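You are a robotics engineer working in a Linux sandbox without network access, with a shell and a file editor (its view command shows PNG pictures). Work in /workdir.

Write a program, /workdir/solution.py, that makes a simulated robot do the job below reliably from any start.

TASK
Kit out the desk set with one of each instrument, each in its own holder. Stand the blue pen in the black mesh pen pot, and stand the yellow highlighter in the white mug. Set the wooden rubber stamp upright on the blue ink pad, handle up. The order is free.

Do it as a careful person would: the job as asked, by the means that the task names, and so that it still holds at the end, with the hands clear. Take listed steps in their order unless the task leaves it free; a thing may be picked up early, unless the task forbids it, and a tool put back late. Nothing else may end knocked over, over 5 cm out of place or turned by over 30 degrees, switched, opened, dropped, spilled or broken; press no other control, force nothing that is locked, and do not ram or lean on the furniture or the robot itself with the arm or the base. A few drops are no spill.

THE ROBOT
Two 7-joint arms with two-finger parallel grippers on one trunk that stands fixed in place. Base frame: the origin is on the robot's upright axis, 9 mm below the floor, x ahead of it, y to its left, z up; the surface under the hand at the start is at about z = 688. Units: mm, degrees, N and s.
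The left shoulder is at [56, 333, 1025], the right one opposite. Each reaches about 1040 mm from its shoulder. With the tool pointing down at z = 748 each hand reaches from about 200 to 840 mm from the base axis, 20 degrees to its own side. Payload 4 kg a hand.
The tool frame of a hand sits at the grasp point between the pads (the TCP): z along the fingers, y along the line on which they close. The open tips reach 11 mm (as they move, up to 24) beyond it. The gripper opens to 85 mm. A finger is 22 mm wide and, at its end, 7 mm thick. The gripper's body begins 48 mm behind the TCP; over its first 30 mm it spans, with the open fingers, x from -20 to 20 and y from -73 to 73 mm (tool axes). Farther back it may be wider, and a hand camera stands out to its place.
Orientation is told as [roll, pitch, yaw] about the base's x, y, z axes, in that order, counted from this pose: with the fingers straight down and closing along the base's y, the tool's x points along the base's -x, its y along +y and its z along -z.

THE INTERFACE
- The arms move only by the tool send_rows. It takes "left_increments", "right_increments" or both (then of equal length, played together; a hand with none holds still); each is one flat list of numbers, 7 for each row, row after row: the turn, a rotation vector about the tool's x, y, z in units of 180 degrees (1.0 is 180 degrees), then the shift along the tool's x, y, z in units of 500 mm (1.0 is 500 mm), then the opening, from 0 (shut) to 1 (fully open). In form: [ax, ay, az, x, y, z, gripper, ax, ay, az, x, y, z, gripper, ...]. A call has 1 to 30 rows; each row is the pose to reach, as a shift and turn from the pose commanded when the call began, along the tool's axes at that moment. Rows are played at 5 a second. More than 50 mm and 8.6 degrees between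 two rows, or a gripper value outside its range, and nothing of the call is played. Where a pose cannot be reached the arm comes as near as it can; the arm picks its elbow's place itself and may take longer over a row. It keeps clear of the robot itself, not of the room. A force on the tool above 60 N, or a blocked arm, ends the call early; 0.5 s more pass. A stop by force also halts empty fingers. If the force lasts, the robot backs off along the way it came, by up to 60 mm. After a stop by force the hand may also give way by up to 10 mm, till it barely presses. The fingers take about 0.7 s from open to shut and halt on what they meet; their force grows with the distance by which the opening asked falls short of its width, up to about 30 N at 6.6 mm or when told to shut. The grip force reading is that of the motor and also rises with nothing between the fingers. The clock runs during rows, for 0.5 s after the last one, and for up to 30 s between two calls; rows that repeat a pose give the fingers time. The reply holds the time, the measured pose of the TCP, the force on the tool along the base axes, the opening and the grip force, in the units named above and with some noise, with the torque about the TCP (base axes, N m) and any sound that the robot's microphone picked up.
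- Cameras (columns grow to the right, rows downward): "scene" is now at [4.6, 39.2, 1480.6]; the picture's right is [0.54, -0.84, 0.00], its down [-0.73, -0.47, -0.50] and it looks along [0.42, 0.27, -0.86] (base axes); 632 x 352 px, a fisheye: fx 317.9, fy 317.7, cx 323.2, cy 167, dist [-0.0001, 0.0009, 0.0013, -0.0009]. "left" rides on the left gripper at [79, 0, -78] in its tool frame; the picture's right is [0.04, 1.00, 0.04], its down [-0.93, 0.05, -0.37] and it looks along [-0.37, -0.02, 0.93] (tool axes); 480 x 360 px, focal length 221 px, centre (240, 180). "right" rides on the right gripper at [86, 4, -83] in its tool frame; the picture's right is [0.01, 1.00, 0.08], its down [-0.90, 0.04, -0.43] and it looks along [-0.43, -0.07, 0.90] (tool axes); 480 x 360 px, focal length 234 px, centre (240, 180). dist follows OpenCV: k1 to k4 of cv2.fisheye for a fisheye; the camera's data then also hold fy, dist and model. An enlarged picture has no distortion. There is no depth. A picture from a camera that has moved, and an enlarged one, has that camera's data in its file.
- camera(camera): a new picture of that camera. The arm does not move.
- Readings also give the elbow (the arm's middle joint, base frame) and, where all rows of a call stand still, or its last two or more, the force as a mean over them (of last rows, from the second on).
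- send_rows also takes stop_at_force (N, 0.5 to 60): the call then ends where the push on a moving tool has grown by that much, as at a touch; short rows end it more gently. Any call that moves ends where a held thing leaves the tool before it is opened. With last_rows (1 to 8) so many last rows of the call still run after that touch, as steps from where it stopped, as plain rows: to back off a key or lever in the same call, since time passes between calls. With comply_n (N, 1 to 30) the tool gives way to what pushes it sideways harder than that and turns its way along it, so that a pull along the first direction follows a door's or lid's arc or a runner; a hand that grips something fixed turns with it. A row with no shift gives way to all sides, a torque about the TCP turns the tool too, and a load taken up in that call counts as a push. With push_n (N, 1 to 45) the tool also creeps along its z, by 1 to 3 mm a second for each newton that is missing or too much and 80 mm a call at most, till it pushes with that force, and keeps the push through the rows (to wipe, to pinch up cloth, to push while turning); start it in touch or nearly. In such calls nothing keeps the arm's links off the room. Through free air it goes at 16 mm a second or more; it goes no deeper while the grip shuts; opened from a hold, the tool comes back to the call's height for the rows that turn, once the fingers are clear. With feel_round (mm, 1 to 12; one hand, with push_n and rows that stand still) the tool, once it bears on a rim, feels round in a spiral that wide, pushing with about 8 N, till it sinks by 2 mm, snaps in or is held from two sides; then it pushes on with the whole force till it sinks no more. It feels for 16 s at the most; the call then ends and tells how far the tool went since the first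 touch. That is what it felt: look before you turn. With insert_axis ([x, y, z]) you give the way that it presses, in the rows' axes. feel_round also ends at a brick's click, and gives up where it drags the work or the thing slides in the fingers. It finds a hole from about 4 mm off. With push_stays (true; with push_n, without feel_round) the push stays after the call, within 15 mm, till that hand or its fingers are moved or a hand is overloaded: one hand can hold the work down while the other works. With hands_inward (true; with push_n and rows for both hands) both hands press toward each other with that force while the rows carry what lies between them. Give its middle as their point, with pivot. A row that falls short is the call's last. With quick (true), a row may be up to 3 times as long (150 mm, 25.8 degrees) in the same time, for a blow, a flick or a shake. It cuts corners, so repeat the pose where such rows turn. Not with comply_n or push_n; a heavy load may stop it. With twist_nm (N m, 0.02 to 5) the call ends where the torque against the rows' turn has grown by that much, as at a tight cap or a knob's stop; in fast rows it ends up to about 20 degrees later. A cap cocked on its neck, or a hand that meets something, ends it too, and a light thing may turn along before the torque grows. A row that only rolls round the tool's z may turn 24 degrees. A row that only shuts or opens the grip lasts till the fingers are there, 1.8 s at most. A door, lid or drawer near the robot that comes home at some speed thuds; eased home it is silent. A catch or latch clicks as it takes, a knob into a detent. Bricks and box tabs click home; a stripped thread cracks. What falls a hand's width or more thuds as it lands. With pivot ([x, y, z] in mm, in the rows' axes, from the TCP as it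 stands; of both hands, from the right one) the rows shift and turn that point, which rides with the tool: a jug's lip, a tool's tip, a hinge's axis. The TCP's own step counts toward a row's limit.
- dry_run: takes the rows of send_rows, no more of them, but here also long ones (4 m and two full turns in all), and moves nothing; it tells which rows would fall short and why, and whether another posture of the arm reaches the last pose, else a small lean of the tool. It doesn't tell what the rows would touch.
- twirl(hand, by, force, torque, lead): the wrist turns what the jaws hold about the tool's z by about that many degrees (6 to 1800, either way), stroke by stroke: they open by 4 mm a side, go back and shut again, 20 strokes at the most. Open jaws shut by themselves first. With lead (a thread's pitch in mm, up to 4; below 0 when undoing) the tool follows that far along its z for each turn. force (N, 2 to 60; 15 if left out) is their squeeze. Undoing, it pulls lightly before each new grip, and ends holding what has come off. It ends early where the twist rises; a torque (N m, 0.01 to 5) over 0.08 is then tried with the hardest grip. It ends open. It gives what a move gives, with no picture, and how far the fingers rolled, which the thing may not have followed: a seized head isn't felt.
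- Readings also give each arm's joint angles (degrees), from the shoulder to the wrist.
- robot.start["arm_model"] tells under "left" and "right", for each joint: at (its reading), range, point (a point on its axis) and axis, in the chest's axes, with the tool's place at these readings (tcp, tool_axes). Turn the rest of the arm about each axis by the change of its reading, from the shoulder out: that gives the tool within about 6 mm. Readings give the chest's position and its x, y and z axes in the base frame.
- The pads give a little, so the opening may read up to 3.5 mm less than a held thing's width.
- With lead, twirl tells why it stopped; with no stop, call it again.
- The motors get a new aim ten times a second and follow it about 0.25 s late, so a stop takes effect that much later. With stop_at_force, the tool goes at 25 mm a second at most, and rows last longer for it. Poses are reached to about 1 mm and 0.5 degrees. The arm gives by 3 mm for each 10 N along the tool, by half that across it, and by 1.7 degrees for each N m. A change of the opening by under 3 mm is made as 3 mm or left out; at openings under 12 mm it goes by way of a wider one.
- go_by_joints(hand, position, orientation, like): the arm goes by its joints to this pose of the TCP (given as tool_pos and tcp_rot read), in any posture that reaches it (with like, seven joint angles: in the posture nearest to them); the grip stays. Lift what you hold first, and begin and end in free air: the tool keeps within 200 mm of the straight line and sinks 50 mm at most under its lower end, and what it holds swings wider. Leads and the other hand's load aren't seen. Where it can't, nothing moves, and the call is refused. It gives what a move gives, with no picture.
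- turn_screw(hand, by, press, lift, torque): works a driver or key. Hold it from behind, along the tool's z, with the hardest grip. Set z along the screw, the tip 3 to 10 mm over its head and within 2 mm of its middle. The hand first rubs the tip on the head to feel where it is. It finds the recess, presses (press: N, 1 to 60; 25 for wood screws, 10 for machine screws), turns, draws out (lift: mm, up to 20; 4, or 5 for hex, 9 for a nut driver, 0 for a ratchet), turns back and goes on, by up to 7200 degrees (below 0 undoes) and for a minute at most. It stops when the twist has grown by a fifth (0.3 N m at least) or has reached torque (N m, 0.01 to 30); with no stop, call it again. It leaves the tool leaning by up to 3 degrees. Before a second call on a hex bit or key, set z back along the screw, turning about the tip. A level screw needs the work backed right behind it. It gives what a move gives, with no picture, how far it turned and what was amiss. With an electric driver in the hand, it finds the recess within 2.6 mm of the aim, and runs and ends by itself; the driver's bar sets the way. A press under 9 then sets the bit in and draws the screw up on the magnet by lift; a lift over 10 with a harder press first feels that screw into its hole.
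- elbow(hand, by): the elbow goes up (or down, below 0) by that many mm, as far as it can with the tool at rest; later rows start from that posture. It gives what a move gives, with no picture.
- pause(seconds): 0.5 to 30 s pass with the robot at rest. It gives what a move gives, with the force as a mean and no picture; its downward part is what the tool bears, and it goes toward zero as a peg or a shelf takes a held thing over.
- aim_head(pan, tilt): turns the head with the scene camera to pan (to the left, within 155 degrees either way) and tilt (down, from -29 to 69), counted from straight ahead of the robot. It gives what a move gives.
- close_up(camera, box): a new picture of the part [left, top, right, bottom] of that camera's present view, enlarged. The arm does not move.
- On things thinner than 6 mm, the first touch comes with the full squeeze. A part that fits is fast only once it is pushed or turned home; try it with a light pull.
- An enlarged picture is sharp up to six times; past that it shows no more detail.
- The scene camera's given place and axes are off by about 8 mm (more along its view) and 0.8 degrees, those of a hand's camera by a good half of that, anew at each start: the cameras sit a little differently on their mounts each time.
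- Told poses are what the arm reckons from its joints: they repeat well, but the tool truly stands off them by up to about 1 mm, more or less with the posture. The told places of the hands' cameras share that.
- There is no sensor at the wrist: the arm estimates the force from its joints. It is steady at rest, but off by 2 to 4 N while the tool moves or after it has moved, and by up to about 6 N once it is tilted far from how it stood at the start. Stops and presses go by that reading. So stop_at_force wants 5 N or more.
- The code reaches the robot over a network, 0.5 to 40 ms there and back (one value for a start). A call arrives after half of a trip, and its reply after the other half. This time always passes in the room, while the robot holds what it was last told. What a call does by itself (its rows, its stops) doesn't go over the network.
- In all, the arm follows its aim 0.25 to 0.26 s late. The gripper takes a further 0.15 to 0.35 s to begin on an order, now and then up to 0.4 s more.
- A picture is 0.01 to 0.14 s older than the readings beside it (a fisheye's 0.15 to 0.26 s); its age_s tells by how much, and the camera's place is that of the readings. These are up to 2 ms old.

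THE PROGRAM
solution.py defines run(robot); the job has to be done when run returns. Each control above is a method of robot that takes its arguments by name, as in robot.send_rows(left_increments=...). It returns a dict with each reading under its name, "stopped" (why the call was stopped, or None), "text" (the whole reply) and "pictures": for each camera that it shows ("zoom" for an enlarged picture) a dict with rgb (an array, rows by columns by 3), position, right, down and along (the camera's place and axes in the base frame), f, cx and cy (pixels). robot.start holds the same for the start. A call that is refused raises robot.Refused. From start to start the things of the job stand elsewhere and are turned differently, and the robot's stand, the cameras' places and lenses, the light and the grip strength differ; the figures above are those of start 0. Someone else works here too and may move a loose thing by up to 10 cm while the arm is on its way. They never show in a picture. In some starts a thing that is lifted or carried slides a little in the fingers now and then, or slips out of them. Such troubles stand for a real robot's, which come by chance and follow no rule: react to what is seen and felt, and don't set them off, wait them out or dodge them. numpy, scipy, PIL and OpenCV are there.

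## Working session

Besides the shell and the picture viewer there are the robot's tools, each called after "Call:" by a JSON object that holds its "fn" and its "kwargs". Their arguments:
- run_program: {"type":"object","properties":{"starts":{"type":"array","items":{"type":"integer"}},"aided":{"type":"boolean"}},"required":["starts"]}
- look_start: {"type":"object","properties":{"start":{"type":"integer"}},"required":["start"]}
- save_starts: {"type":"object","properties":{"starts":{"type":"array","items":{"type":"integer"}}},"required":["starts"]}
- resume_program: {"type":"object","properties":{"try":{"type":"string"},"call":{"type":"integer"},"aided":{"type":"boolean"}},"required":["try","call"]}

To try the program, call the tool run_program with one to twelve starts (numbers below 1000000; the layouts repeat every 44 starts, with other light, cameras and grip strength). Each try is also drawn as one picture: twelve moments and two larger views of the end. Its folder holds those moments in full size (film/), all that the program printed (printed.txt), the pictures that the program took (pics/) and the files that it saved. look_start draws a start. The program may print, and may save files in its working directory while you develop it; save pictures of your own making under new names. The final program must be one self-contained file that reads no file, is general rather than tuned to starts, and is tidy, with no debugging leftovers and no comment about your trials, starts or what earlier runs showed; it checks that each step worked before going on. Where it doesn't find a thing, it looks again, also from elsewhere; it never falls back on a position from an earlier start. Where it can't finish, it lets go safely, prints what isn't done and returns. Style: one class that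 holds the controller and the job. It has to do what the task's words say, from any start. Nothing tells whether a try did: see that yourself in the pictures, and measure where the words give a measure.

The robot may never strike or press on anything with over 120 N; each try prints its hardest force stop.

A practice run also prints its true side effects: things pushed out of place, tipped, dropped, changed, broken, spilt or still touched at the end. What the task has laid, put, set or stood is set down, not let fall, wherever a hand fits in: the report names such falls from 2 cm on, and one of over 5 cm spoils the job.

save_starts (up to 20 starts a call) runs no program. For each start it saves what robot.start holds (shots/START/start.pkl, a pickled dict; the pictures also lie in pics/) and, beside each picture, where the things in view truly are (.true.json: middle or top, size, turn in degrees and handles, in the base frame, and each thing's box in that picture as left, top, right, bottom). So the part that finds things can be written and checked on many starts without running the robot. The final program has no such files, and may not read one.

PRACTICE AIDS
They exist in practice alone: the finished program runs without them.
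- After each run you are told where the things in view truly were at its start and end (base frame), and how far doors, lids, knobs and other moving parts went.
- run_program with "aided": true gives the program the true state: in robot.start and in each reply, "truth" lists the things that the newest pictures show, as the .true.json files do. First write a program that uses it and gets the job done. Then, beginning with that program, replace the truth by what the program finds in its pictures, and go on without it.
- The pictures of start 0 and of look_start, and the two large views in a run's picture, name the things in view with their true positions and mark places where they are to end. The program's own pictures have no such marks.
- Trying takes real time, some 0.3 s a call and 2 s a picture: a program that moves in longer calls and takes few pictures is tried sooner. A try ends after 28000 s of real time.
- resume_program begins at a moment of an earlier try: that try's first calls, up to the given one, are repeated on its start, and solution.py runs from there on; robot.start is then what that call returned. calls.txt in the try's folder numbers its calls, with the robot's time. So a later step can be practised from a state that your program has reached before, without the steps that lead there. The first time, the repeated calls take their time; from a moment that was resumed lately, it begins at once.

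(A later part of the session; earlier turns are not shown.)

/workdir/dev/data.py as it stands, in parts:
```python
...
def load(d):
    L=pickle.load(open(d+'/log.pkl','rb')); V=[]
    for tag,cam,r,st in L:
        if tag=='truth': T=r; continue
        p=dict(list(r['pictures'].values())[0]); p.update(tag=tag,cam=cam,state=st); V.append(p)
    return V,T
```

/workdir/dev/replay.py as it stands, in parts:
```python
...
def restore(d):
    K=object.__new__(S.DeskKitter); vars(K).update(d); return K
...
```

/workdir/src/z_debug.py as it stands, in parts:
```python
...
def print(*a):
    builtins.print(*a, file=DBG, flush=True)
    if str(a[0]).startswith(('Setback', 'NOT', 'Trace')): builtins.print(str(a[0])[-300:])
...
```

```bash
cd /workdir && cat src/f_job.py; cat src/z_debug.py; cat dev/mk.sh dev/ed.py
```

```text
    # ------------------------------------------------------------ planning

    @staticmethod
    def grips(thing):
        """Ways to hold a thing: its pose in the tool's frame, with the point between the pads."""
        width = grip_width(thing)

        def grip(point, tool, cost, pinch=None):
            low = pinch is None
            if low:  # just above the pads' lowest corner, which goes down to what the thing lies on
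                corner = np.array([-11 * np.clip(4 * tool[2, 0], -1, 1), 0, finger_reach(width)])
                pinch = corner + (width / 2 - 1) * tool[2]
            return changed(seen_from_tool(thing, point - tool @ pinch, tool), pinch=pinch, cost=cost, low=low)

        if thing.name in ROD:
            ends = [grip(along_rod(thing, hold), thing.axes @ slanted(180 * end, slant),
                         1.5 * end + abs(slant - 41) / 8)
                    for end, hold in enumerate(ROD[thing.name].holds) for slant in (48, 41, 34, 27, 20)]
            return ends + [grip(along_rod(thing, hold), thing.axes @ slanted(yaw, slant), 30)
                           for hold, yaw, slant in product((-0.35, -0.1, 0.1, 0.3), (0, 180), (0, 25))]
        knob = on_thing(thing, [0, 0, KNOB_HEIGHT])
        if thing.axes[2, 2] > 0.8:
            return [grip(knob, slanted(yaw, slant), abs(slant) / 12, np.array([0, 0, 3.0]))
                    for yaw, slant in product(range(0, 360, 15), (-20, 0, 18, 35, 50))]
        return [grip(knob, slanted(heading(-thing.axes[:, 2]) + yaw, slant), 0)
                for yaw, slant in product((0, 180), (52, 44, 36, 20, 0))]

    def free_spots(self):
        """The roomiest places on the cabinet top that both arms reach."""
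        top = self.top
        middle = turn(UP, top.yaw) @ [(top.front + top.back) / 2, 0, top.height]
        spots = level_grid(middle, top.yaw, (top.back - top.front) / 2 - 110, 440, 40).reshape(-1, 3)
        room = np.minimum(self.clearance(spots[:, None] + 5 * UP, 0, ["cabinet"]), 140)
        tray = self.things["tray"]
        outside = (np.abs((spots - tray.place) @ tray.axes)[:, :2] / tray.size > [0.5, 0.4]).any(axis=1)
        score = room * outside - 0.1 * np.linalg.norm(spots[:, :2] - [480, 0], axis=1)
        return spots[np.argsort(-score)[:3]]

    def berths(self, held, aside):
        """Poses in which a held thing may be set down, in its holder or aside on the top.

        Returns their places, axes and costs, and from how far above they are approached.
        """
        yaws = turn(UP, np.arange(0, 360, 30 if aside else 15))
        if aside:
            attitudes = [np.eye(3)] if held.name in ROD else [np.eye(3), self.things[STAMP].axes]
            poses = []
            for k, attitude in enumerate(attitudes):
                balls = thing_balls(changed(held, place=np.zeros(3), axes=attitude))
                lowest = (balls[:, 2] - balls[:, 3]).min()
                poses += [(spot - lowest * UP, yaw @ attitude, 50 * k)
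                          for spot in self.free_spots() for yaw in yaws]
            rise = HOVER
        elif held.name == STAMP:
            pad = self.things[PAD]
            poses = [(pad.place + 2 * UP, turn(UP, flip + skew) @ pad.axes, abs(skew) / 5)
                     for flip, skew in product((0, 180), (0, -12, 12))]
            rise = HOVER
        else:
            cup = self.things[HOLDER[held.name]]
            floor = cup.place + (CUP_FLOOR[cup.name] + 1) * UP
            ends = turn(UP, 0 if (held.place - held.pinch) @ held.axes[:, 0] > 0 else 180)
            poses = []
            for yaw, (lean, off_centre) in product(yaws, ((12, 0.14), (19, 0.36))):
                hanging = yaw @ turn([0, 1, 0], 90 - lean)
                foot = floor + off_centre * cup.radius * yaw[:, 0]
                poses.append((foot - hanging[:, 0] * held.size / 2, hanging @ ends, lean - 12))
            rise = cup.rim - floor[2] + 40
        return (*map(np.array, zip(*poses)), rise)

    def rate_berths(self, hand, grips, near, aside):
        """For each grip, coming from its joints in near: the best berth's cost, number and joints."""
        berths = [self.berths(grip, aside) for grip in grips]
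        poses = [tool_poses(grip, *berth[:2]) for grip, berth in zip(grips, berths)]
        places, axes = map(np.concatenate, zip(*poses))
        _, _, extra, rise = berths[0]
        costs, postures = self.rate(hand, places, axes, np.repeat(near, len(extra), axis=0),
                                    grip_width(grips[0]) + 14, rise, [grips[0].name])
        costs = costs.reshape(len(grips), -1) + extra
        best = costs.argmin(axis=1)
        return costs.min(axis=1), best, postures[best + len(extra) * np.arange(len(grips))]

    def plan(self, thing):
        """The best hand and grip to get a thing into its holder, or else to a place with more room."""
        grips, plans = self.grips(thing), []
        places, axes = map(np.array, zip(*(tool_poses(grip, thing.place, thing.axes) for grip in grips)))
        for aside, slack, hand in product((False, True), (22, 11), SIDE):
            penalty = 30 * aside + (22 - slack) / 2
            if any(plan.cost < penalty + 15 for plan in plans) and penalty:
                continue
            opening = grip_width(thing) + slack
            costs, postures = self.rate(hand, places, axes, np.zeros(7), opening, HOVER, [thing.name])
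            extra = np.array([grip.cost for grip in grips])
            index = np.flatnonzero(np.isfinite(costs) & (aside | (extra < 30)))
            if len(index):
                total = costs[index] + (0 if aside else extra[index]) + penalty
                total += self.rate_berths(hand, [grips[k] for k in index], postures[index], aside)[0]
                best = index[total.argmin()]
                plans.append(Record(cost=total.min(), hand=hand, grip=grips[best], opening=opening,
                                    joints=postures[best], aside=aside))
        plans = [plan for plan in plans if np.isfinite(plan.cost)]
        if not plans:
            raise RuntimeError(f"no hand can get at the {thing.name}")
        return min(plans, key=lambda plan: plan.cost)

    # ------------------------------------------------------------ handling

    def follow(self, hand, thing, tolerance):
        """The thing as the hand's camera now sees it; it must still be about where it was."""
        views = self.zoom(hand, middle_of(thing), 0.75 * thing.size)
        seen = fit_outline(thing, views, (8, 8, 0), (0, 0, 10))
        swing = np.abs(seen.axes - thing.axes).max() * thing.size / 2
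        if seen.match < GOOD_MATCH or max(np.linalg.norm(seen.place - thing.place), swing) > tolerance:
            raise RuntimeError(f"the {thing.name} is no longer where it was")
        self.note(seen)
        return seen

    def pick_up(self, thing, plan):
        hand, grip = plan.hand, plan.grip
        self.set_fingers(hand, plan.opening)
        self.travel(hand, plan.joints)
        for height, tolerance in ((45, 20), (20 if grip.low else 42, 10)):
            thing = self.follow(hand, thing, tolerance)
            place, axes = tool_poses(grip, thing.place, thing.axes)
            self.glide(hand, place + height * UP, axes, step=5, stop_at_force=2 * TOUCH_FORCE)
        self.follow(hand, thing, 6)
        if self.descend(hand, place, 6 if grip.low else 0) > 6:
            raise RuntimeError(f"something is in the fingers' way at the {thing.name}")
        if grip.low:
            self.rise(hand, 2)
        thing = self.follow(hand, thing, 7)
        held = seen_from_tool(thing, *self.pose(hand))
        self.set_fingers(hand, 0)
        if abs(self.gap(hand) + 1 - grip_width(thing)) > 4 + 0.1 * grip_width(thing):
            raise RuntimeError(f"the fingers did not close on the {thing.name}")
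        self.held[hand] = changed(grip, place=grip.place + (held.place - grip.place) * [1, 0, 1])
        del self.obstacles[thing.name]
        self.rise(hand, HOVER)

    def inspect_hold(self, hand):
        """Measures how the thing sits between the fingers, in case that it has slid or swung."""
        held, (tcp, tool) = self.held[hand], self.pose(hand)
        thing, pinch = carried(held, tcp, tool), tcp + tool @ held.pinch
        views = self.unobstructed(thing, self.look(middle_of(thing), 0.85 * thing.size))
        self.check_grip(hand)
        swings = turn(tool[:, 1], sorted(range(-100, 101, 5), key=abs))
        guesses = [changed(thing, place=pinch + swing @ (thing.place - pinch), axes=swing @ thing.axes)
                   for swing in swings]
        fits = [fit_outline(guess, views, (6, 1, 6), (2, 10, 2), frame=tool, pivot=pinch, reach=15)
                for guess in (thing, likeliest(guesses, views, 25)[0])]
        seen = fits[int(fits[1].match > fits[0].match + 0.03)]
        if seen.match > 0.7 * GOOD_MATCH:
            self.held[hand] = seen_from_tool(seen, tcp, tool)

    def line_up(self, hand, aside):
        """Brings the held thing over a berth and looks again; returns where the TCP is to end.

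        Returns None if the thing has shifted, or the holder has been moved, too far to go on.
        """
        name = self.held[hand].name
        (cost,), (number,), (joints,) = self.rate_berths(hand, [self.held[hand]], [self.joints(hand)], aside)
        if np.isinf(cost):
            raise RuntimeError(f"there is no way to set the {name} down as it is held")

        def goal():
            places, axes, _, rise = self.berths(self.held[hand], aside)
            return (*tool_poses(self.held[hand], places[number], axes[number]), rise)

        planned, planned_axes, rise = goal()
        self.travel(hand, joints)
        for height in (rise - 22, rise - 28):
            self.inspect_hold(hand)
            if not aside:
                holder = self.things[HOLDER[name]]
                mouth = holder.place + (0 if name == STAMP else 2.2 * holder.radius) * UP
                if not self.follow_holder(holder.name, self.look(mouth, 150)):
                    raise RuntimeError(f"the {holder.name} is not to be seen")
            place, axes, _ = goal()
            if np.linalg.norm(place - planned) > 20 or np.abs(axes - planned_axes).max() > 0.12:
                return None
            self.glide(hand, place + height * UP, axes, step=5, stop_at_force=2 * TOUCH_FORCE)
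        return place

    def set_down(self, hand, aside):
        """Sets the held thing down by touch, in its holder or aside on the top, and lets go."""
        name = self.held[hand].name
        for _ in range(5):
            self.inspect_hold(hand)
            place = self.line_up(hand, aside)
            above = self.pose(hand)[0] + 25 * UP
            if place is not None and self.descend(hand, place, 10) < 15:
                self.let_go(hand)
                return
            self.glide(hand, above)
        raise RuntimeError(f"the {name} does not go down into its place")

    def let_go(self, hand):
        held, self.held[hand] = self.held[hand], None
        self.things[held.name] = carried(held, *self.pose(hand))
        self.set_fingers(hand, grip_width(held) + 14)
        self.rise(hand, HOVER)
        self.obstacles[held.name] = thing_prisms(self.things[held.name])

    def recover(self):
        """After a setback: sets down what is still held, and takes the open hands out of the way."""
        self.readings = self.robot.pause(seconds=1.5)
        for hand in SIDE:
            if self.held[hand]:
                self.attempt(self.set_down, hand, True)
            if self.held[hand]:
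                self.attempt(self.lower_and_let_go, hand)
            if self.pose(hand)[0][2] < self.top.height + 200:
                if self.opening[hand] < self.gap(hand):
                    self.set_fingers(hand, min(self.gap(hand) + 14, FULLY_OPEN))
                self.rise(hand, HOVER)
            self.attempt(self.withdraw, hand)

    def lower_and_let_go(self, hand):
        self.descend(hand, np.array([*self.pose(hand)[0][:2], self.top.height + 25]), 0)
        self.let_go(hand)

    # ------------------------------------------------------------ the job

    def attempt(self, step, *arguments):
        """Runs a step; returns whether it went through."""
        try:
            step(*arguments)
        except (RuntimeError, self.robot.Refused) as setback:
            print(f"Setback: {setback}")
            return False
        return True

    def put_away(self, name):
        """One go at getting an instrument into its holder."""
        if name in self.astray:
            self.search(name)
        if name in self.done:
            return
        try:
            plan = self.plan(self.things[name])
            self.pick_up(self.things[name], plan)
            self.set_down(plan.hand, plan.aside)
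        finally:
            self.astray.add(name)
        if not plan.aside:
            self.seen_in_holder(name, self.look(middle_of(self.things[name]), 110))
        self.withdraw(plan.hand)

    def review(self):
        """Looks whether all that has been put away is still in place."""
        for name in [name for name in HOLDER if name in self.done]:
            self.done.remove(name)
            if not self.seen_in_holder(name, self.look(middle_of(self.things[name]), 110)):
                self.astray.add(name)
                self.search(name)

    def run(self):
        if any(self.attempt(self.survey) for _ in range(2)):
            for _ in range(3):
                for name, _ in product(HOLDER, range(3)):
                    if name not in self.done and not self.attempt(self.put_away, name):
                        self.attempt(self.recover)
                if not self.attempt(self.review):
                    self.attempt(self.recover)
                if len(self.done) == len(HOLDER):
                    break
        for name, holder in HOLDER.items():
            print(f"{'Done' if name in self.done else 'NOT DONE'}: {name} to the {holder}")


def run(robot):
    DeskKitter(robot).run()


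# ======================= DEV ONLY
import time, pickle, traceback
np.set_printoptions(precision=1, suppress=True, linewidth=200)
TN = {STAMP: 'rubber stamp', PAD: 'ink pad_top', 'tray': 'out tray'}
import builtins
DBG = open('dbg.txt', 'w')
def print(*a):
    builtins.print(*a, file=DBG, flush=True)
    if str(a[0]).startswith(('Setback', 'NOT', 'Trace')): builtins.print(str(a[0])[-300:])
class Tap:
    def __init__(s, robot):
        s.r = robot; s.start = robot.start; s.Refused = robot.Refused; s.log = []; s.T = {}; s.t = 0; s.upd(robot.start)
    def upd(s, r):
        s.t = r.get('time', s.t)
        for t in r.get('truth') or []:
            n = t['name'] + ('_top' if 'top' in t else ''); o = s.T.get(n); s.T[n] = t
            if o and 'centre' in t and n not in ('pen', 'highlighter', 'rubber stamp') and np.linalg.norm(np.subtract(t['centre'], o['centre'])) > 1.5:
                print('   !!! moved', n, np.subtract(t['centre'], o['centre']), round(t['yaw'] - o['yaw']))
    def __getattr__(s, n):
        def f(**kw):
            try: r = getattr(s.r, n)(**kw)
            except s.Refused as e:
                s.log.append((n, kw, str(e))); raise
            s.upd(r); c = dict(r); c.pop('text', None)
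            c['pictures'] = {k: dict(p, rgb=cv2.imencode('.png', p['rgb'], [cv2.IMWRITE_PNG_COMPRESSION, 1])[1]) for k, p in (r.get('pictures') or {}).items()}
            s.log.append((n, kw, c))
            if r.get('stopped') and 'changed' not in r['stopped']: print(f'   #{len(s.log)} {n} STOP', r['stopped'][:150])
            if n == 'go_by_joints' and not r.get('stopped'):
                d = np.array(r[kw['hand'] + '_joint angles']) - kw['like']
                if np.abs(d).max() > 12: print('   posture off', d, np.array(kw['like']))
            return r
        return f
def versus(K, th):
    u = K.robot.T.get(TN.get(th.name, th.name))
    o = f"{th.name} {middle_of(th)} yaw {heading(th.axes[:, 0]):.0f} zz {th.axes[2, 2]:.2f} sz {th.size:.0f} m {getattr(th, 'match', 0):.2f}"
    if u: o += f" ERR {middle_of(th) - np.array(u.get('centre', u.get('top')))} dyaw {wrap(heading(th.axes[:, 0]) - u['yaw']):.0f} tilt {u.get('tilt')}"
    return o
def cupv(K, c):
    u = K.robot.T.get(c.name); o = f"{c.name} {c.place} r {c.radius:.1f} m {c.match:.2f}"
    if u: o += f" ERR {np.r_[(c.place - u['centre'] + turn(UP, u['yaw'])[:, 0] * (u['size'][0] - u['size'][1]) / 2)[:2], c.rim - u['foot_top_z'][1]]}"
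    return o
def tap(name, show):
    g = getattr(DeskKitter, name)
    def f(K, *a, **k):
        t = time.process_time(); r = g(K, *a, **k)
        print(f"#{len(K.robot.log)} t{K.robot.t:.0f} {name}({time.process_time() - t:.1f}s)", show(K, r, *a)); return r
    setattr(DeskKitter, name, f)
def pitch(h):
    d = -h.axes[:, 2] if h.name == STAMP else h.axes[:, 0] * np.sign((h.place - h.pinch) @ h.axes[:, 0])
    return np.degrees(np.arctan2(d[0], d[2]))
tap('survey', lambda K, r: f"{vars(K.top)} tray {K.things['tray'].place} {K.things['tray'].size:.0f} m {K.things['tray'].match:.2f} clutter {[int(b.top - K.top.height) for b in K.obstacles['clutter']]} " + versus(K, K.things[PAD]))
tap('find_cup', lambda K, r, *a: cupv(K, r) + f' n{len(a[1])}')
tap('find_loose', lambda K, r, n, v: versus(K, r) if r else n + ' NONE')
tap('find_in_cup', lambda K, r, *a: (versus(K, r) if r else 'NONE') + str([v.camera for v in a[-1]]))
tap('find_on_pad', lambda K, r, *a: (versus(K, r) if r else 'NONE') + str([v.camera for v in a[-1]]))
tap('follow', lambda K, r, *a: versus(K, r))
tap('follow_holder', lambda K, r, n, v: f"{r} " + (versus(K, K.things[PAD]) if n == PAD else ''))
tap('plan', lambda K, r, t: f"{t.name} {r.hand} cost {r.cost:.1f} gripcost {r.grip.cost:.1f} pitch {pitch(r.grip):.0f} open {r.opening:.0f} aside {r.aside} q {r.joints.round()}")
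tap('descend', lambda K, r, h, *a: f"{r:.1f} F {K.readings[h + '_contact_force']} {bool(K.readings['stopped'])}")
tap('pick_up', lambda K, r, t, p: f"gap {K.gap(p.hand)} of {grip_width(t):.1f} held {K.held[p.hand].place}")
tap('inspect_hold', lambda K, r, h: f"gap {K.gap(h)} held {K.held[h].place} pitch {pitch(K.held[h]):.1f} " + versus(K, carried(K.held[h], *K.pose(h))))
tap('let_go', lambda K, r, h: '')
def run(robot):
    R = Tap(robot)
    try: DeskKitter(R).run()
    except Exception: print(traceback.format_exc())
    pickle.dump((robot.start, R.log), open('log.pkl', 'wb'))
    print('calls', len(R.log), 'time', R.t)
#!/bin/bash
cd /workdir
if [ "$1" = final ]; then cat src/[a-y]_*.py > solution.py; else cat src/[a-z]_*.py > solution.py; fi
python3 -c "import solution" && wc -l solution.py; rm -rf __pycache__
def sub(f,*pairs):
    f='/workdir/src/'+f; s=open(f).read()
    for a,b in pairs:
        assert s.count(a)==1,(f,a,s.count(a))
        s=s.replace(a,b)
    open(f,'w').write(s)
def cut(f,a,b,new):
    f='/workdir/src/'+f; s=open(f).read(); assert s.count(a)==1,(a,s.count(a)); i=s.index(a); j=s.index(b,i+1) if b else len(s)
    open(f,'w').write(s[:i]+new+s[j:])
```

```bash
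cd /workdir && ls; ls runs 2>/dev/null | tail -20; df -h . | tail -1; cat dev/replay.py; cat dev/rel.py; cat dev/lg.py; cat dev/t4.py; cat dev/t5.py
```

```text
dbg.txt
dev
maps
pics
runs
shots
solution.py
src
start0
009_start25
009_start27
009_start3
009_start4
009_start5
009_start9
010_start0
010_start1
011_start0
012_start0
013_start0
014_start0
015_start1
015_start2
015_start3
015_start4
015_start5
015_start6
015_start7
015_start8
/dev/vda        252G  3.2G   78G   4% /
import sys,glob,types,pickle,time,os,cv2,numpy as np
sys.path.insert(0,'/workdir/dev'); from mont import mont
np.set_printoptions(precision=1,suppress=True,linewidth=200)
def build():
    src=''.join(open(f).read() for f in sorted(glob.glob('/workdir/src/[a-y]_*.py')))
    m=types.ModuleType('sol'); open('/tmp/sol.py','w').write(src); exec(compile(src,'/tmp/sol.py','exec'),m.__dict__); return m
S=build()
class Ref(Exception): pass
def dec(r):
    r=dict(r); r['pictures']={k:dict(p,rgb=cv2.imdecode(p['rgb'],1)) for k,p in r['pictures'].items()}; return r
class Replay:
    Refused=Ref
    def __init__(s,d): s.start,s.L=pickle.load(open(f'/workdir/runs/{d}/log.pkl','rb')); s.i=0
    def __getattr__(s,n):
        def f(**kw):
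            m,k,r=s.L[s.i]; s.i+=1; assert m==n,(s.i,m,n)
            if isinstance(r,str): raise Ref(r)
            return dec(r)
        return f
def state(K): return {k:v for k,v in vars(K).items() if k!='robot'}
def restore(d):
    K=object.__new__(S.DeskKitter); vars(K).update(d); return K
def draw(K,title=''):
    im=np.full((330,640,3),255,np.uint8); px=lambda P:np.round(np.c_[960-np.array(P)[:,1],1000-np.array(P)[:,0]]/3).astype(np.int32)
    for n,bs in K.obstacles.items():
        for b in bs: cv2.polylines(im,[px(b.outline)],True,(0,0,255) if n=='clutter' else (0,0,0))
    cv2.putText(im,title+str([int(b.top-K.top.height) for b in K.obstacles['clutter']]),(5,15),0,.5,(255,0,0)); return im
def views_of(d,K=None):
    st,L=pickle.load(open(f'/workdir/runs/{d}/log.pkl','rb'))
    K=K or restore(pickle.load(open('/workdir/maps/'+d.split('start')[1]+'.pkl','rb'))); K.readings=st; V=[]; T={}
    for i,(n,kw,r) in enumerate(L,1):
        if isinstance(r,str): continue
        for t in r.get('truth') or []: T[t['name']+('_top' if 'top' in t else '')]=t
        if n in('camera','close_up'):
            p=list(dec(r)['pictures'].values())[0]
            if 'dist' in p: continue
            v=K.view_from(kw['camera'],p); v.rgb=p['rgb']; v.i=i; v.plain=n=='camera'; v.T=dict(T); v.readings=K.readings; V.append(v)
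        else: K.readings=r
    return K,V
if __name__=='__main__':
    os.makedirs('/workdir/maps',exist_ok=True); out=[]
    for d in sys.argv[1:]:
        K=S.DeskKitter(Replay(d)); K.survey(); K.readings.pop('pictures'); pickle.dump(state(K),open('/workdir/maps/'+d.split('start')[1]+'.pkl','wb')); out.append(draw(K,d))
    mont(out,3,'/workdir/dev/m1.png')
import pickle,sys,re,numpy as np
for d in sys.argv[1:]:
    st,L=pickle.load(open(f'/workdir/runs/{d}/log.pkl','rb')); name=None
    for line in open(f'/workdir/runs/{d}/dbg.txt'):
        m=re.match(r'#\d+ t\d+ plan\S* (\w+)',line)
        if m: name=m[1]
        m=re.match(r'#(\d+) t\d+ let_go',line)
        if m and name!='stamp':
            i=int(m[1]); o=[]
            for j in list(range(i-3,i+1))+[len(L)-3]:
                r=L[j][2]; T={t['name']:t for t in r.get('truth',[])}; c=T.get('pen pot' if name=='pen' else 'mug')
                if name in T and c:
                    t=T[name]; a=np.radians(c['yaw']); C=np.array(c['centre'][:2])-np.array([np.cos(a),np.sin(a)])*(c['size'][0]-c['size'][1])/2
                    o.append(f"{(np.array(t['centre'][:2])-C).round().astype(int)} t{t['tilt']} y{t['yaw']:.0f} f{t['foot_top_z'][0]-c['foot_top_z'][0]:.0f}")
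            print(d,name,' | '.join(o))
import pickle,sys,numpy as np
st,L=pickle.load(open(f'/workdir/runs/{sys.argv[1]}/log.pkl','rb'))
a,b=int(sys.argv[2]),int(sys.argv[3])
for i,(n,kw,r) in enumerate(L,1):
    if not a<=i<=b or n in('close_up','camera','aim_head'): continue
    if isinstance(r,str): print(i,n,'REFUSED',r[:150]); continue
    h=kw.get('hand') or ('left' if 'left_increments' in kw else 'right')
    print(i,n[:4],h[0],r['time'],r[h+'_tool_pos'],np.round(r[h+'_joint angles']).astype(int),r[h+'_finger_gap'],r[h+'_grasp_force'],r[h+'_contact_force'],(r['stopped'] or '')[:50])
from replay import *
K=restore(pickle.load(open(f'/workdir/maps/{sys.argv[1]}.pkl','rb'))); th=K.things[sys.argv[2]]
if th.name!='stamp': K.obstacles.pop('stamp')
for h in S.SIDE:
  arm=K.arms[h]
  for g in K.grips(th)[:14]:
    p,R=S.tool_poses(g,th.place,th.axes); p,R=p[None],R[None]; o=S.grip_width(th)+22
    s=f"{h[0]} {g.cost:4.1f} room {K.hand_clearance(h,p,R,o,[th.name])[0]:5.1f}"
    for flip in(1,-1):
        q,ok=S.refine_joints(arm,S.elbow_up_guess(arm,p,R,flip),p,R); q=S.wrap(q)
        if flip==1: s+=f" {ok[0]} {q[0].round().astype(int)} sp {K.arm_clearance(h,q,np.array([[0,0,-190,42],[0,0,-250,48]]))[0]:.0f}"
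    c,q=K.rate(h,p,R,np.zeros(7),o,75,[th.name]); print(s,c,K.rate_berths(h,[g],q,False)[0],K.rate_berths(h,[g],q,True)[0])
from replay import *
out=[]
for d in ['014_start0']+[f'015_start{k}' for k in range(1,9)]:
    K,V=views_of(d); h=K.top.height
    scans=[[v for v in V if v.plain and v.camera==c][2:10] for c in S.SIDE]
    levels = h + np.r_[-700, -450, -300, -200, -130, -80, -40, np.arange(-12, 370, 6)]
    P=np.vstack([np.c_[p,np.full(len(p),k+10*j)] for j,s in enumerate(scans) for k in range(1,7) for p in [S.stereo_points(s[k],(s[k-1],s[k+1]),levels)]])
    P=P[K.on_top(P[:,:3],15)&(P[:,2]>h+125)&(S.prism_distance(K.obstacles['clutter'][0],P[:,:3])>25)]
    t=S.cKDTree(P[:,:2]); _,g=S.connected_components(t.sparse_distance_matrix(t,18))
    print(d,V[-1].T.get('surface cleaner',{}).get('centre'))
    for l in np.flatnonzero(np.bincount(g)>15):
        c=P[g==l]; print('   ',len(c),c[:,:2].mean(0),np.percentile(c[:,2]-h,[5,50,95,100]).round(),dict(zip(*[x.astype(int).tolist() for x in np.unique(c[:,3],return_counts=True)])))
    if d[-1] in '0237':
        for k in (2,5):
            v=scans[0][k]; im=v.rgb[...,::-1].copy(); im[...,2][v.clear<.5]=120
            for u in S.project(v,P[P[:,3]==k][:,:3]).astype(int): cv2.circle(im,tuple(u),1,(0,255,255))
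            out.append(im)
mont(out,4,'/workdir/dev/m2.png')
```

```bash
cd /workdir && python3 dev/rel.py 015_start{1..8}; cat runs/015_start2/dbg.txt | cut -c1-190
```

```text
015_start1 highlighter [ -86 -410] t1 y120 f-4 | [ -86 -410] t0 y120 f-3 | [ -86 -410] t0 y120 f-3 | [ -86 -410] t0 y120 f-3 | [ 5 -1] t58 y158 f6
015_start1 highlighter [4 0] t80 y156 f7 | [ 5 -1] t58 y158 f6 | [ 5 -1] t58 y158 f6 | [ 5 -1] t58 y158 f6 | [ 5 -1] t58 y158 f6
015_start1 pen [-4 -9] t77 y-117 f4 | [-13 -16] t68 y-127 f3 | [-13 -16] t68 y-127 f3 | [-13 -16] t68 y-127 f3 | [-13 -16] t68 y-127 f3
015_start2 highlighter [2 2] t78 y-136 f7 | [3 5] t58 y-135 f6 | [3 5] t58 y-135 f6 | [3 5] t58 y-135 f6 | [4 5] t57 y-137 f6
015_start2 pen [-3 -9] t78 y75 f3 | [-3 -5] t55 y69 f1 | [-3 -5] t55 y69 f1 | [-3 -5] t55 y69 f1 | [-3 -5] t55 y69 f1
015_start3 highlighter [ 2 -5] t79 y-76 f7 | [  5 -15] t70 y-75 f7 | [  5 -15] t70 y-75 f7 | [  5 -15] t70 y-75 f7 | [  5 -15] t70 y-75 f7
015_start3 pen [  0 -13] t78 y77 f3 | [-2 -5] t56 y70 f1 | [-2 -5] t56 y70 f1 | [-2 -5] t56 y70 f1 | [-2 -5] t56 y70 f1
015_start4 highlighter [ 1 -6] t78 y-79 f6 | [ 2 -3] t57 y-73 f6 | [ 2 -3] t57 y-73 f6 | [ 2 -3] t57 y-73 f6 | [ 2 -3] t57 y-73 f6
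015_start4 pen [ 7 -4] t85 y-169 f3 | [4 0] t66 y-161 f0 | [4 0] t66 y-161 f0 | [4 0] t66 y-161 f0 | [4 0] t66 y-161 f0
015_start5 highlighter [5 0] t77 y-30 f6 | [13 -5] t68 y-30 f6 | [13 -5] t68 y-30 f6 | [13 -5] t68 y-30 f6 | [13 -5] t68 y-30 f6
015_start5 pen [5 3] t84 y47 f3 | [18 12] t74 y42 f1 | [18 12] t74 y42 f1 | [18 12] t74 y42 f1 | [18 12] t74 y42 f1
015_start6 highlighter [ -26 -410] t0 y-180 f-4 | [ -26 -410] t0 y-180 f-4 | [ -26 -410] t0 y-180 f-4 | [ -26 -410] t0 y-180 f-4 | [ 3 -2] t57 y-35 f5
015_start6 highlighter [ 4 -1] t77 y-29 f6 | [ 3 -2] t57 y-35 f5 | [ 3 -2] t57 y-35 f5 | [ 3 -2] t57 y-35 f5 | [ 3 -2] t57 y-35 f5
015_start6 pen [ 6 -1] t77 y-30 f3 | [ 12 -13] t67 y-45 f2 | [ 12 -13] t67 y-45 f2 | [ 12 -13] t67 y-45 f2 | [ 12 -13] t67 y-45 f2
015_start7 pen [ 5 -3] t92 y147 f2 | [15 -7] t92 y151 f2 | [15 -7] t92 y151 f2 | [15 -7] t92 y151 f2 | [15 -7] t92 y151 f2
015_start8 highlighter [3 5] t77 y46 f6 | [2 4] t57 y46 f5 | [2 4] t57 y46 f5 | [2 4] t57 y46 f5 | [2 4] t57 y46 f5
015_start8 pen [ 0 10] t76 y105 f3 | [-3 18] t68 y107 f2 | [-3 18] t68 y107 f2 | [-3 18] t68 y107 f2 | [-3 18] t68 y107 f2
   posture off [-15.3   0.5 -15.4  -0.5   0.3   0.2   0.1] [ 17.6  -0.4 -16.3  83.   12.3  85.8  37.2]
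   posture off [15.3 -0.5 15.1  0.5  0.4 -0.2 -0.3] [  0.7   0.1   1.   91.3 -19.2  73.7  32.1]
#119 t109 find_cup(0.7s) mug [611.6  10.5 783.4] r 41.4 m 0.85 ERR [-1.8  0.5  3.7] n4
#119 t109 find_cup(0.7s) pen pot [493.2  13.5 783.4] r 40.6 m 0.45 ERR [0.2 0.5 0.8] n4
#119 t109 find_loose(0.6s) stamp [661.5 198.3 820.1] yaw 148 zz 1.00 sz 81 m 0.93 ERR [-1.5  0.3  3.1] dyaw 0 tilt 0
#119 t109 find_loose(0.2s) highlighter [ 496.4 -377.4  788.3] yaw -44 zz 1.00 sz 127 m 0.92 ERR [ 0.4 -0.4  4.3] dyaw -0 tilt 0
#119 t109 find_loose(0.2s) pen [478.2 363.1 787.1] yaw 139 zz 0.99 sz 147 m 0.93 ERR [-0.8 -1.9  6.1] dyaw 0 tilt 0
#119 t109 survey(13.0s) {'height': np.float64(779.7235446626121), 'yaw': np.float64(6.0), 'front': np.float64(320.0), 'back': np.float64(812.0)} tray [564.3 -79.4 779.7] 372 m 0.36 clutter [
#119 t109 plan(1.1s) stamp left cost 13.2 gripcost 1.5 pitch -18 open 54 aside False q [12. 35.  0. 83. -1. 43.  4.]
#124 t125 follow(0.1s) stamp [664.3 197.7 820.1] yaw 149 zz 1.00 sz 81 m 0.96 ERR [ 1.3 -0.3  3.1] dyaw 1 tilt 0
#126 t127 follow(0.0s) stamp [664.7 197.6 820.1] yaw 149 zz 1.00 sz 81 m 0.96 ERR [ 1.7 -0.4  3.1] dyaw 1 tilt 0
#128 t128 follow(0.0s) stamp [664.7 197.7 820.1] yaw 149 zz 1.00 sz 81 m 0.96 ERR [ 1.7 -0.3  3.1] dyaw 1 tilt 0
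#130 t133 descend(0.0s) 0.1 F [-0.3, -0.3, 0.7] False
#131 t133 follow(0.0s) stamp [664.8 197.7 820.1] yaw 149 zz 1.00 sz 81 m 0.94 ERR [ 1.8 -0.3  3.1] dyaw 1 tilt 0
#133 t137 pick_up(0.2s) gap 33.7 of 32.3 held [-20.1   0.   66.2]
#138 t139 inspect_hold(0.3s) gap 33.7 held [-25.1   1.6  74.5] pitch -19.7 stamp [663.7 198.8 885.9] yaw 148 zz 1.00 sz 81 m 0.92 ERR [ 0.7  0.8 -5.1] dyaw -0 tilt 0
#147 t147 inspect_hold(0.4s) gap 33.7 held [-24.1   0.6  73.7] pitch -17.4 stamp [ 607.2 -151.9  913.7] yaw 94 zz 1.00 sz 81 m 0.91 ERR [ 0.2  0.1 -4.3] dyaw 0 tilt 4
#152 t149 follow_holder(0.1s) True ink pad [ 608.2 -153.3  794.7] yaw 94 zz 1.00 sz 110 m 0.75 ERR [-1.8 -0.3 -1.3] dyaw 0 tilt None
#158 t152 inspect_hold(0.3s) gap 33.7 held [-24.6   0.9  72.8] pitch -17.9 stamp [ 607.5 -153.3  891.3] yaw 95 zz 1.00 sz 81 m 0.93 ERR [-0.5  0.7 -3.7] dyaw 1 tilt 1
#163 t153 follow_holder(0.1s) True ink pad [ 608.5 -153.3  794.7] yaw 94 zz 1.00 sz 110 m 0.72 ERR [-1.5 -0.3 -1.3] dyaw 0 tilt None
#166 t162 descend(0.0s) -2.4 F [1.0, 0.1, 1.4] True
#168 t166 let_go(0.0s) 
#173 t167 find_on_pad(0.1s) stamp [ 610.  -155.5  839.4] yaw 93 zz 1.00 sz 81 m 0.74 ERR [ 1.  -0.5  1.4] dyaw -0 tilt 0['left', 'right', 'scene']
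#178 t177 plan(0.4s) highlighter left cost 35.1 gripcost 2.6 pitch 70 open 39 aside False q [ 61.  62.   0.  36.   7.  62. -19.]
#185 t191 follow(0.0s) highlighter [ 496.1 -377.8  788.3] yaw -44 zz 1.00 sz 127 m 0.94 ERR [ 0.1 -0.8  4.3] dyaw -0 tilt 0
#187 t193 follow(0.0s) highlighter [ 496.2 -377.7  788.3] yaw -44 zz 1.00 sz 127 m 0.94 ERR [ 0.2 -0.7  4.3] dyaw -0 tilt 0
#189 t195 follow(0.0s) highlighter [ 496.  -377.4  788.3] yaw -44 zz 1.00 sz 127 m 0.93 ERR [-0.  -0.4  4.3] dyaw -0 tilt 0
#190 t200 descend(0.0s) -5.9 F [0.7, 0.6, 0.2] False
#192 t201 follow(0.0s) highlighter [ 495.4 -376.7  788.3] yaw -44 zz 1.00 sz 127 m 0.93 ERR [-0.6  0.3  4.3] dyaw -0 tilt 0
#194 t205 pick_up(0.3s) gap 16.6 of 17.0 held [38.2  0.  30. ]
#199 t206 inspect_hold(0.2s) gap 16.6 held [37.7 -0.2 32.5] pitch 72.7 highlighter [ 495.  -376.4  860.2] yaw -44 zz 1.00 sz 127 m 0.94 ERR [-1.   0.6  0.2] dyaw -0 tilt 0
#209 t217 inspect_hold(0.2s) gap 16.6 held [39.  -0.2 33.4] pitch 70.2 highlighter [617.4  16.  985.7] yaw -136 zz 0.16 sz 127 m 0.92 ERR [ 0.4  0.  -0.3] dyaw -2 tilt 81
#213 t219 find_cup(0.0s) mug [610.1   6.7 783.4] r 41.4 m 0.72 ERR [-3.3 -3.3  3.7] n2
#213 t219 follow_holder(0.0s) True 
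#219 t222 inspect_hold(0.2s) gap 16.6 held [39.2 -0.2 33.3] pitch 70.4 highlighter [614.9  12.6 964.9] yaw -136 zz 0.21 sz 127 m 0.92 ERR [-0.1 -0.4 -0.1] dyaw -2 tilt 78
#224 t223 find_cup(0.0s) mug [609.6   7.5 783.4] r 41.4 m 0.57 ERR [-3.7 -2.5  3.7] n3
#224 t223 follow_holder(0.0s) True 
#227 t234 descend(0.0s) -1.0 F [-1.3, 2.2, 0.0] True
#229 t238 let_go(0.0s) 
#234 t239 find_in_cup(0.2s) highlighter [614.8  14.9 845.5] yaw -136 zz 0.58 sz 127 m 0.89 ERR [-1.2 -0.1 -0.5] dyaw -1 tilt 58['left', 'right']
#238 t250 plan(0.4s) pen left cost 22.7 gripcost 2.6 pitch 70 open 32 aside False q [   9.   46.    0.   75.   14.   83. -153.]
#246 t270 follow(0.0s) pen [478.7 363.5 787.1] yaw 138 zz 0.99 sz 147 m 0.90 ERR [-0.3 -1.5  6.1] dyaw -1 tilt 0
#248 t272 follow(0.0s) pen [478.9 363.4 787.1] yaw 138 zz 0.99 sz 147 m 0.89 ERR [-0.1 -1.6  6.1] dyaw -1 tilt 0
#250 t274 follow(0.0s) pen [479.2 363.5 787.1] yaw 138 zz 0.99 sz 147 m 0.88 ERR [ 0.2 -1.5  6.1] dyaw -1 tilt 0
#251 t278 descend(0.0s) -1.7 F [0.1, 0.5, -0.4] True
#253 t279 follow(0.0s) pen [479.5 363.2 787.1] yaw 139 zz 0.99 sz 147 m 0.88 ERR [ 0.5 -1.8  6.1] dyaw -0 tilt 0
#255 t284 pick_up(0.2s) gap 12.9 of 10.0 held [40.4 -0.  38.8]
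#260 t286 inspect_hold(0.2s) gap 12.9 held [38.2 -1.  46.6] pitch 62.0 pen [477.4 363.5 854.1] yaw 138 zz 1.00 sz 147 m 0.91 ERR [-1.6 -0.5 -1.9] dyaw -0 tilt 0
#269 t296 inspect_hold(0.3s) gap 12.9 held [38.7 -1.4 46.7] pitch 64.0 pen [490.4   3.9 993.7] yaw 78 zz 0.24 sz 147 m 0.89 ERR [-1.6 -1.1 -1.3] dyaw 1 tilt 77
#273 t297 find_cup(0.0s) pen pot [491.3   8.7 783.4] r 40.6 m 0.35 ERR [-1.7 -4.3  0.8] n2
#273 t297 follow_holder(0.0s) True 
#279 t300 inspect_hold(0.3s) gap 12.9 held [38.9 -1.5 46.3] pitch 64.2 pen [489.1   0.4 972.8] yaw 77 zz 0.21 sz 147 m 0.88 ERR [-1.9 -0.6 -1.2] dyaw 2 tilt 79
#284 t302 find_cup(0.0s) pen pot [491.7  12.2 783.4] r 40.6 m 0.35 ERR [-1.3 -0.8  0.8] n3
#284 t302 follow_holder(0.0s) True 
#287 t313 descend(0.0s) -3.4 F [3.9, 1.4, 2.1] True
#289 t317 let_go(0.0s) 
#294 t318 find_in_cup(0.4s) pen [487.5   6.8 843.9] yaw 67 zz 0.58 sz 147 m 0.93 ERR [-1.5 -1.2 -1.1] dyaw -2 tilt 55['left', 'right', 'scene']
#305 t334 find_on_pad(0.1s) stamp [ 609.9 -154.7  839.6] yaw 93 zz 1.00 sz 81 m 0.71 ERR [0.9 0.3 1.6] dyaw 0 tilt 0['left', 'right', 'scene']
#310 t336 find_in_cup(0.3s) highlighter [616.2  14.4 844.4] yaw -137 zz 0.55 sz 127 m 0.85 ERR [-0.8 -0.6 -1.6] dyaw -0 tilt 57['left', 'right', 'scene']
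#315 t338 find_in_cup(0.4s) pen [488.2   7.4 842.5] yaw 68 zz 0.58 sz 147 m 0.94 ERR [-0.8 -0.6 -2.5] dyaw -1 tilt 55['left', 'right', 'scene']
Done: stamp to the ink pad
Done: highlighter to the mug
Done: pen to the pen pot
calls 315 time 337.5
```

```bash
cd /workdir/dev && python3 t5.py 2>&1 | cut -c1-170
```

```text
014_start0 [468.0, 692.0, 813.0]
    1279 [470.1 693.8] [138. 234. 246. 312.] {2: 70, 3: 294, 4: 357, 5: 285, 6: 273}
    41 [319.5 285.8] [348. 360. 366. 366.] {2: 30, 3: 6, 4: 5}
    82 [317.5 411.2] [348. 354. 366. 366.] {4: 69, 5: 13}
    21 [313.7 528.1] [342. 354. 354. 354.] {6: 21}
015_start1 [650.0, 605.0, 829.0]
    1461 [655.1 607.1] [210. 258. 258. 270.] {1: 25, 2: 173, 3: 362, 4: 301, 5: 284, 6: 316}
015_start2 [522.0, 733.0, 921.0]
    79 [371.7 280.2] [312. 324. 330. 330.] {2: 79}
    654 [516.2 727.7] [144. 246. 282. 288.] {4: 19, 5: 152, 6: 483}
    154 [348.7 419. ] [300. 306. 318. 324.] {4: 154}
    57 [ 438.3 -287. ] [359. 360. 366. 366.] {12: 57}
    82 [ 452.2 -424.4] [360. 366. 366. 366.] {14: 82}
    37 [ 468.2 -568.7] [335. 366. 366. 366.] {16: 37}
015_start3 [540.0, 554.0, 903.0]
    1526 [547.2 562.3] [216. 276. 282. 318.] {2: 15, 3: 132, 4: 383, 5: 414, 6: 582}
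    170 [397.4 266.3] [360. 360. 366. 366.] {2: 170}
    52 [ 344.2 -285. ] [324. 330. 336. 336.] {12: 52}
    42 [ 327.3 -406.6] [312. 324. 324. 330.] {14: 40, 15: 1, 16: 1}
015_start4 [642.0, 632.0, 902.0]
    1351 [646.7 640.8] [216. 276. 282. 282.] {4: 100, 5: 595, 6: 656}
015_start5 [496.0, 614.0, 833.0]
    1903 [500.5 613.9] [132. 252. 258. 258.] {1: 42, 2: 218, 3: 513, 4: 421, 5: 386, 6: 323}
015_start6 [567.0, 484.0, 818.0]
    2347 [573.  489.3] [204. 252. 258. 300.] {1: 459, 2: 364, 3: 362, 4: 321, 5: 392, 6: 449}
015_start7 [480.0, 625.0, 806.0]
    1161 [484.1 630.7] [210. 246. 252. 264.] {2: 7, 3: 211, 4: 300, 5: 322, 6: 321}
    43 [304.  266.1] [324. 330. 353. 354.] {2: 26, 3: 17}
    28 [299.8 390.8] [318. 333. 352. 354.] {4: 15, 5: 13}
    31 [297.1 522.9] [300. 306. 324. 324.] {6: 31}
    32 [ 308.5 -269.3] [360. 366. 366. 366.] {12: 15, 13: 17}
    24 [ 268.7 -403. ] [366. 366. 366. 366.] {14: 24}
    19 [ 305.8 -397.7] [360. 366. 366. 366.] {15: 19}
015_start8 [508.0, 645.0, 804.0]
    1285 [513.7 642.4] [181. 240. 252. 252.] {2: 36, 3: 227, 4: 346, 5: 335, 6: 341}
```

```bash
cd /workdir/dev && cat > t6.py <<'E'
from replay import *
for d in sys.argv[1:]:
    st,L=pickle.load(open(f'/workdir/runs/{d}/log.pkl','rb')); T={}; T2={}
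    for i,(n,kw,r) in enumerate(L):
        if isinstance(r,str): continue
        for t in r.get('truth') or []:
            k=t['name']+('_top' if 'top' in t else ''); T.setdefault(k,t); T2[k]=t
    K=restore(pickle.load(open('/workdir/maps/'+d.split('start')[1]+'.pkl','rb')))
    h=T['rubber stamp']['foot_top_z'][0]
    print(d,'top',h,'est err %.1f'%(K.top.height-h),'padtop',T['ink pad_top']['top'][2]-h,'pad',np.array(T['ink pad']['foot_top_z'])-h if 'ink pad' in T else None,T.get('ink pad',{}).get('size'),'stamp foot end',T2['rubber stamp']['foot_top_z'][0]-h,'mug',np.array(T['mug']['foot_top_z'])-h,'padsize %.0f'%K.things['ink pad'].size, 'tray',T['out tray']['size'])
E
python3 t6.py 014_start0 015_start{1..8}; grep -h descend ../runs/015_start*/dbg.txt | awk '{print $4,$NF}' | tr '\n' ';'
```

```text
014_start0 top 688.0 est err -0.1 padtop 16.0 pad [ 3. 18.] [102.0, 130.0, 14.0] stamp foot end 16.0 mug [ 3. 94.] padsize 94 tray [236.0, 320.0, 60.0]
015_start1 top 698.0 est err -1.0 padtop 17.0 pad [ 4. 19.] [106.0, 130.0, 15.0] stamp foot end 17.0 mug [ 4. 97.] padsize 98 tray [254.0, 344.0, 65.0]
015_start2 top 775.0 est err 4.7 padtop 21.0 pad [ 5. 23.] [117.0, 154.0, 18.0] stamp foot end 21.0 mug [  5. 106.] padsize 110 tray [278.0, 377.0, 71.0]
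015_start3 top 762.0 est err -1.6 padtop 18.0 pad [ 4. 20.] [123.0, 153.0, 16.0] stamp foot end 18.0 mug [  4. 102.] padsize 114 tray [268.0, 363.0, 68.0]
015_start4 top 761.0 est err 1.5 padtop 19.0 pad [ 4. 21.] [114.0, 140.0, 17.0] stamp foot end 19.0 mug [ 4. 97.] padsize 105 tray [285.0, 386.0, 73.0]
015_start5 top 703.0 est err 0.0 padtop 17.0 pad [ 5. 19.] [102.0, 132.0, 14.0] stamp foot end 17.0 mug [ 5. 98.] padsize 95 tray [263.0, 356.0, 67.0]
015_start6 top 689.0 est err -0.5 padtop 17.0 pad [ 4. 18.] [98.0, 130.0, 15.0] stamp foot end 17.0 mug [ 4. 90.] padsize 92 tray [236.0, 319.0, 60.0]
015_start7 top 681.0 est err -1.5 padtop 16.0 pad [ 4. 18.] [97.0, 132.0, 14.0] stamp foot end 16.0 mug [ 4. 89.] padsize 90 tray [245.0, 331.0, 62.0]
015_start8 top 678.0 est err -0.6 padtop 17.0 pad [ 4. 18.] [97.0, 135.0, 15.0] stamp foot end 17.0 mug [ 4. 90.] padsize 90 tray [242.0, 328.0, 62.0]
0.5 False;3.9 True;-0.2 True;4.2 True;-0.4 True;2.4 True;-0.2 True;0.8 True;0.1 False;-2.4 True;-5.9 False;-1.0 True;-1.7 True;-3.4 True;0.3 False;0.1 True;2.9 True;0.6 False;0.6 True;-0.7 True;10.0 True;-1.0 True;-1.0 True;-0.7 True;-0.7 True;-0.9 True;-0.3 True;-0.4 False;7.8 True;-3.6 False;0.8 True;-3.3 False;-1.7 True;-0.0 False;-0.9 True;-1.3 True;2.0 True;-1.0 True;-1.3 True;-1.1 True;6.1 True;0.4 False;2.3 True;-1.6 True;-0.0 True;-1.3 True;0.6 True;-1.2 True;-1.5 True;0.1 False;-1.9 True;0.9 True;-2.6 True;0.3 False;1.8 True;-0.6 True;1.3 True;-1.2 True;-0.3 True;
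```

```bash
cd /workdir && grep -hE "plan|pick_up|Setback|STOP|let_go|inspect" runs/015_start3/dbg.txt | cut -c1-110; echo; grep -hE "plan|pick_up|Setback|STOP|let_go" runs/015_start5/dbg.txt | cut -c1-110
```

```text
#113 t95 plan(1.0s) stamp right cost 13.9 gripcost 1.7 pitch 20 open 54 aside False q [ 31.  46.   0.  68.  21
   #127 send_rows STOP stopped in row 9 (right hand): the held thing left the tool; the commanded pose is now 
Setback: the stamp is not between the fingers
#159 t183 plan(0.3s) stamp right cost 24.0 gripcost 0.0 pitch 34 open 54 aside False q [ 50.  40.   0. 120. -7
#175 t213 pick_up(0.4s) gap 32.0 of 32.3 held [37.   0.  70.5]
#180 t215 inspect_hold(0.3s) gap 32.0 held [42.9  0.3 65.7] pitch 44.9 stamp [ 579.7 -100.7  848.1] yaw -100 z
Setback: there is no way to set the stamp down as it is held
#187 t219 inspect_hold(0.3s) gap 32.0 held [42.8  0.2 65.6] pitch 45.1 stamp [ 579.5 -100.8  848.2] yaw -100 z
#196 t231 inspect_hold(0.3s) gap 32.0 held [45.6  1.7 63. ] pitch 48.3 stamp [568.2 -54.2 875.7] yaw 64 zz 1.0
#202 t234 inspect_hold(0.3s) gap 32.0 held [45.7  1.5 62.2] pitch 50.1 stamp [569.7 -55.1 854.2] yaw 61 zz 1.0
#207 t245 let_go(0.0s) 
#241 t313 plan(1.5s) stamp right cost 10.5 gripcost 0.0 pitch -0 open 54 aside False q [27. 44.  0. 68. -0. 68
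#255 t337 pick_up(0.2s) gap 32.0 of 32.3 held [ 1.4  0.  69.7]
#260 t338 inspect_hold(0.3s) gap 32.0 held [ 0.2  1.7 74.8] pitch -2.6 stamp [579.2 -60.  869.9] yaw 57 zz 1.0
#270 t348 inspect_hold(0.4s) gap 32.0 held [ 0.6  2.8 70.1] pitch -2.7 stamp [ 469.8 -456.1  897.4] yaw 69 zz 
#281 t352 inspect_hold(0.4s) gap 32.3 held [ 0.7  2.7 69.7] pitch -2.6 stamp [ 468.7 -455.4  870.8] yaw 68 zz 
#291 t365 let_go(0.0s) 
#299 t372 plan(0.4s) highlighter right cost 33.5 gripcost 4.1 pitch 70 open 38 aside False q [-34.  34.   0. 1
#313 t394 pick_up(0.2s) gap 17.3 of 16.5 held [34.9 -0.  34.5]
#318 t395 inspect_hold(0.2s) gap 17.3 held [34.7  0.1 33.5] pitch 66.0 highlighter [ 555.8 -689.5  843.7] yaw 
#327 t404 inspect_hold(0.2s) gap 17.3 held [34.7 -0.2 33.6] pitch 66.7 highlighter [ 544.  -321.9  963.7] yaw 
#337 t409 inspect_hold(0.2s) gap 17.3 held [34.9 -0.1 33.4] pitch 66.2 highlighter [ 544.7 -321.1  940.6] yaw 
#349 t426 let_go(0.0s) 
#357 t435 plan(0.7s) pen left cost 20.2 gripcost 2.4 pitch 56 open 32 aside False q [  56.   37.    0.  103.  
#376 t471 pick_up(0.5s) gap 9.5 of 10.3 held [30.6 -0.  48.8]
#381 t473 inspect_hold(0.2s) gap 9.5 held [28.9 -0.  49. ] pitch 56.1 pen [485.3  97.4 839.2] yaw -139 zz 1.00
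   #383 go_by_joints STOP stopped (left hand): the held thing left the tool; the commanded pose is now the mea
Setback: the pen is not between the fingers
#423 t557 plan(0.7s) pen left cost 19.3 gripcost 1.5 pitch 49 open 32 aside False q [  59.   49.    0.   81.  
#442 t594 pick_up(0.5s) gap 9.5 of 10.3 held [27.7  0.  53.7]
#447 t595 inspect_hold(0.2s) gap 9.5 held [25.9 -0.1 55.5] pitch 47.6 pen [509.   57.8 837.5] yaw -127 zz 1.00
   #449 go_by_joints STOP stopped (left hand): the held thing left the tool; the commanded pose is now the mea
Setback: the pen is not between the fingers
#489 t676 plan(0.5s) pen left cost 20.0 gripcost 1.8 pitch 63 open 32 aside False q [ 18.  46.   0.  79. -30. 
   #506 send_rows STOP stopped in row 8 (left hand): the held thing left the tool; the commanded pose is now t
Setback: the pen is not between the fingers
#569 t809 plan(0.5s) pen left cost 20.3 gripcost 2.6 pitch 70 open 32 aside False q [ 21.  43.   0.  82. -24. 
   #586 send_rows STOP stopped in row 7 (left hand): the held thing left the tool; the commanded pose is now t
Setback: the pen is not between the fingers
#622 t905 plan(0.5s) pen left cost 20.2 gripcost 2.6 pitch 70 open 32 aside False q [ 21.  44.   0.  80. -23. 
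#639 t932 pick_up(0.4s) gap 12.9 of 10.3 held [43.3  0.  40.8]
#644 t933 inspect_hold(0.3s) gap 12.9 held [43.2 -1.2 40.5] pitch 70.1 pen [513.1 -16.1 840.5] yaw -114 zz 1.0
#654 t948 inspect_hold(0.3s) gap 12.9 held [45.7 -2.1 38.9] pitch 69.8 pen [ 438.4 -270.7  981.6] yaw 78 zz 0.
#664 t952 inspect_hold(0.3s) gap 12.9 held [44.5 -2.  39.7] pitch 70.5 pen [ 438.  -275.5  960.2] yaw 74 zz 0.
#673 t969 let_go(0.0s) 

#118 t112 plan(1.1s) stamp right cost 14.3 gripcost 1.5 pitch -18 open 52 aside False q [66. 59.  0. 50. -9. 5
#134 t145 pick_up(0.2s) gap 29.2 of 30.3 held [-19.   -0.   62.2]
#170 t174 let_go(0.0s) 
#179 t183 plan(0.6s) highlighter left cost 27.4 gripcost 2.4 pitch 56 open 38 aside False q [ 75.  74.   0.  3
Setback: the highlighter is no longer where it was
#218 t260 plan(0.4s) highlighter right cost 35.2 gripcost 3.2 pitch 63 open 38 aside False q [ -9.  31.   0. 1
#232 t284 pick_up(0.2s) gap 16.4 of 16.0 held [32.4 -0.  38.5]
#268 t316 let_go(0.0s) 
#278 t328 plan(0.5s) pen left cost 26.8 gripcost 2.4 pitch 56 open 31 aside False q [ -8.  35.   0. 135.  43. 
   #292 send_rows STOP stopped in row 9 (left hand): the held thing left the tool; the commanded pose is now t
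Setback: the pen is not between the fingers
#319 t405 plan(0.5s) pen left cost 26.4 gripcost 2.4 pitch 56 open 31 aside False q [ -8.  35.   0. 134.  43. 
   #333 send_rows STOP stopped in row 9 (left hand): the held thing left the tool; the commanded pose is now t
Setback: the pen is not between the fingers
#360 t482 plan(0.5s) pen left cost 26.8 gripcost 2.4 pitch 56 open 31 aside False q [-10.  35.   0. 135.  46. 
#374 t507 pick_up(0.2s) gap 8.8 of 8.9 held [24.1  0.  44.6]
#412 t541 let_go(0.0s) 
```

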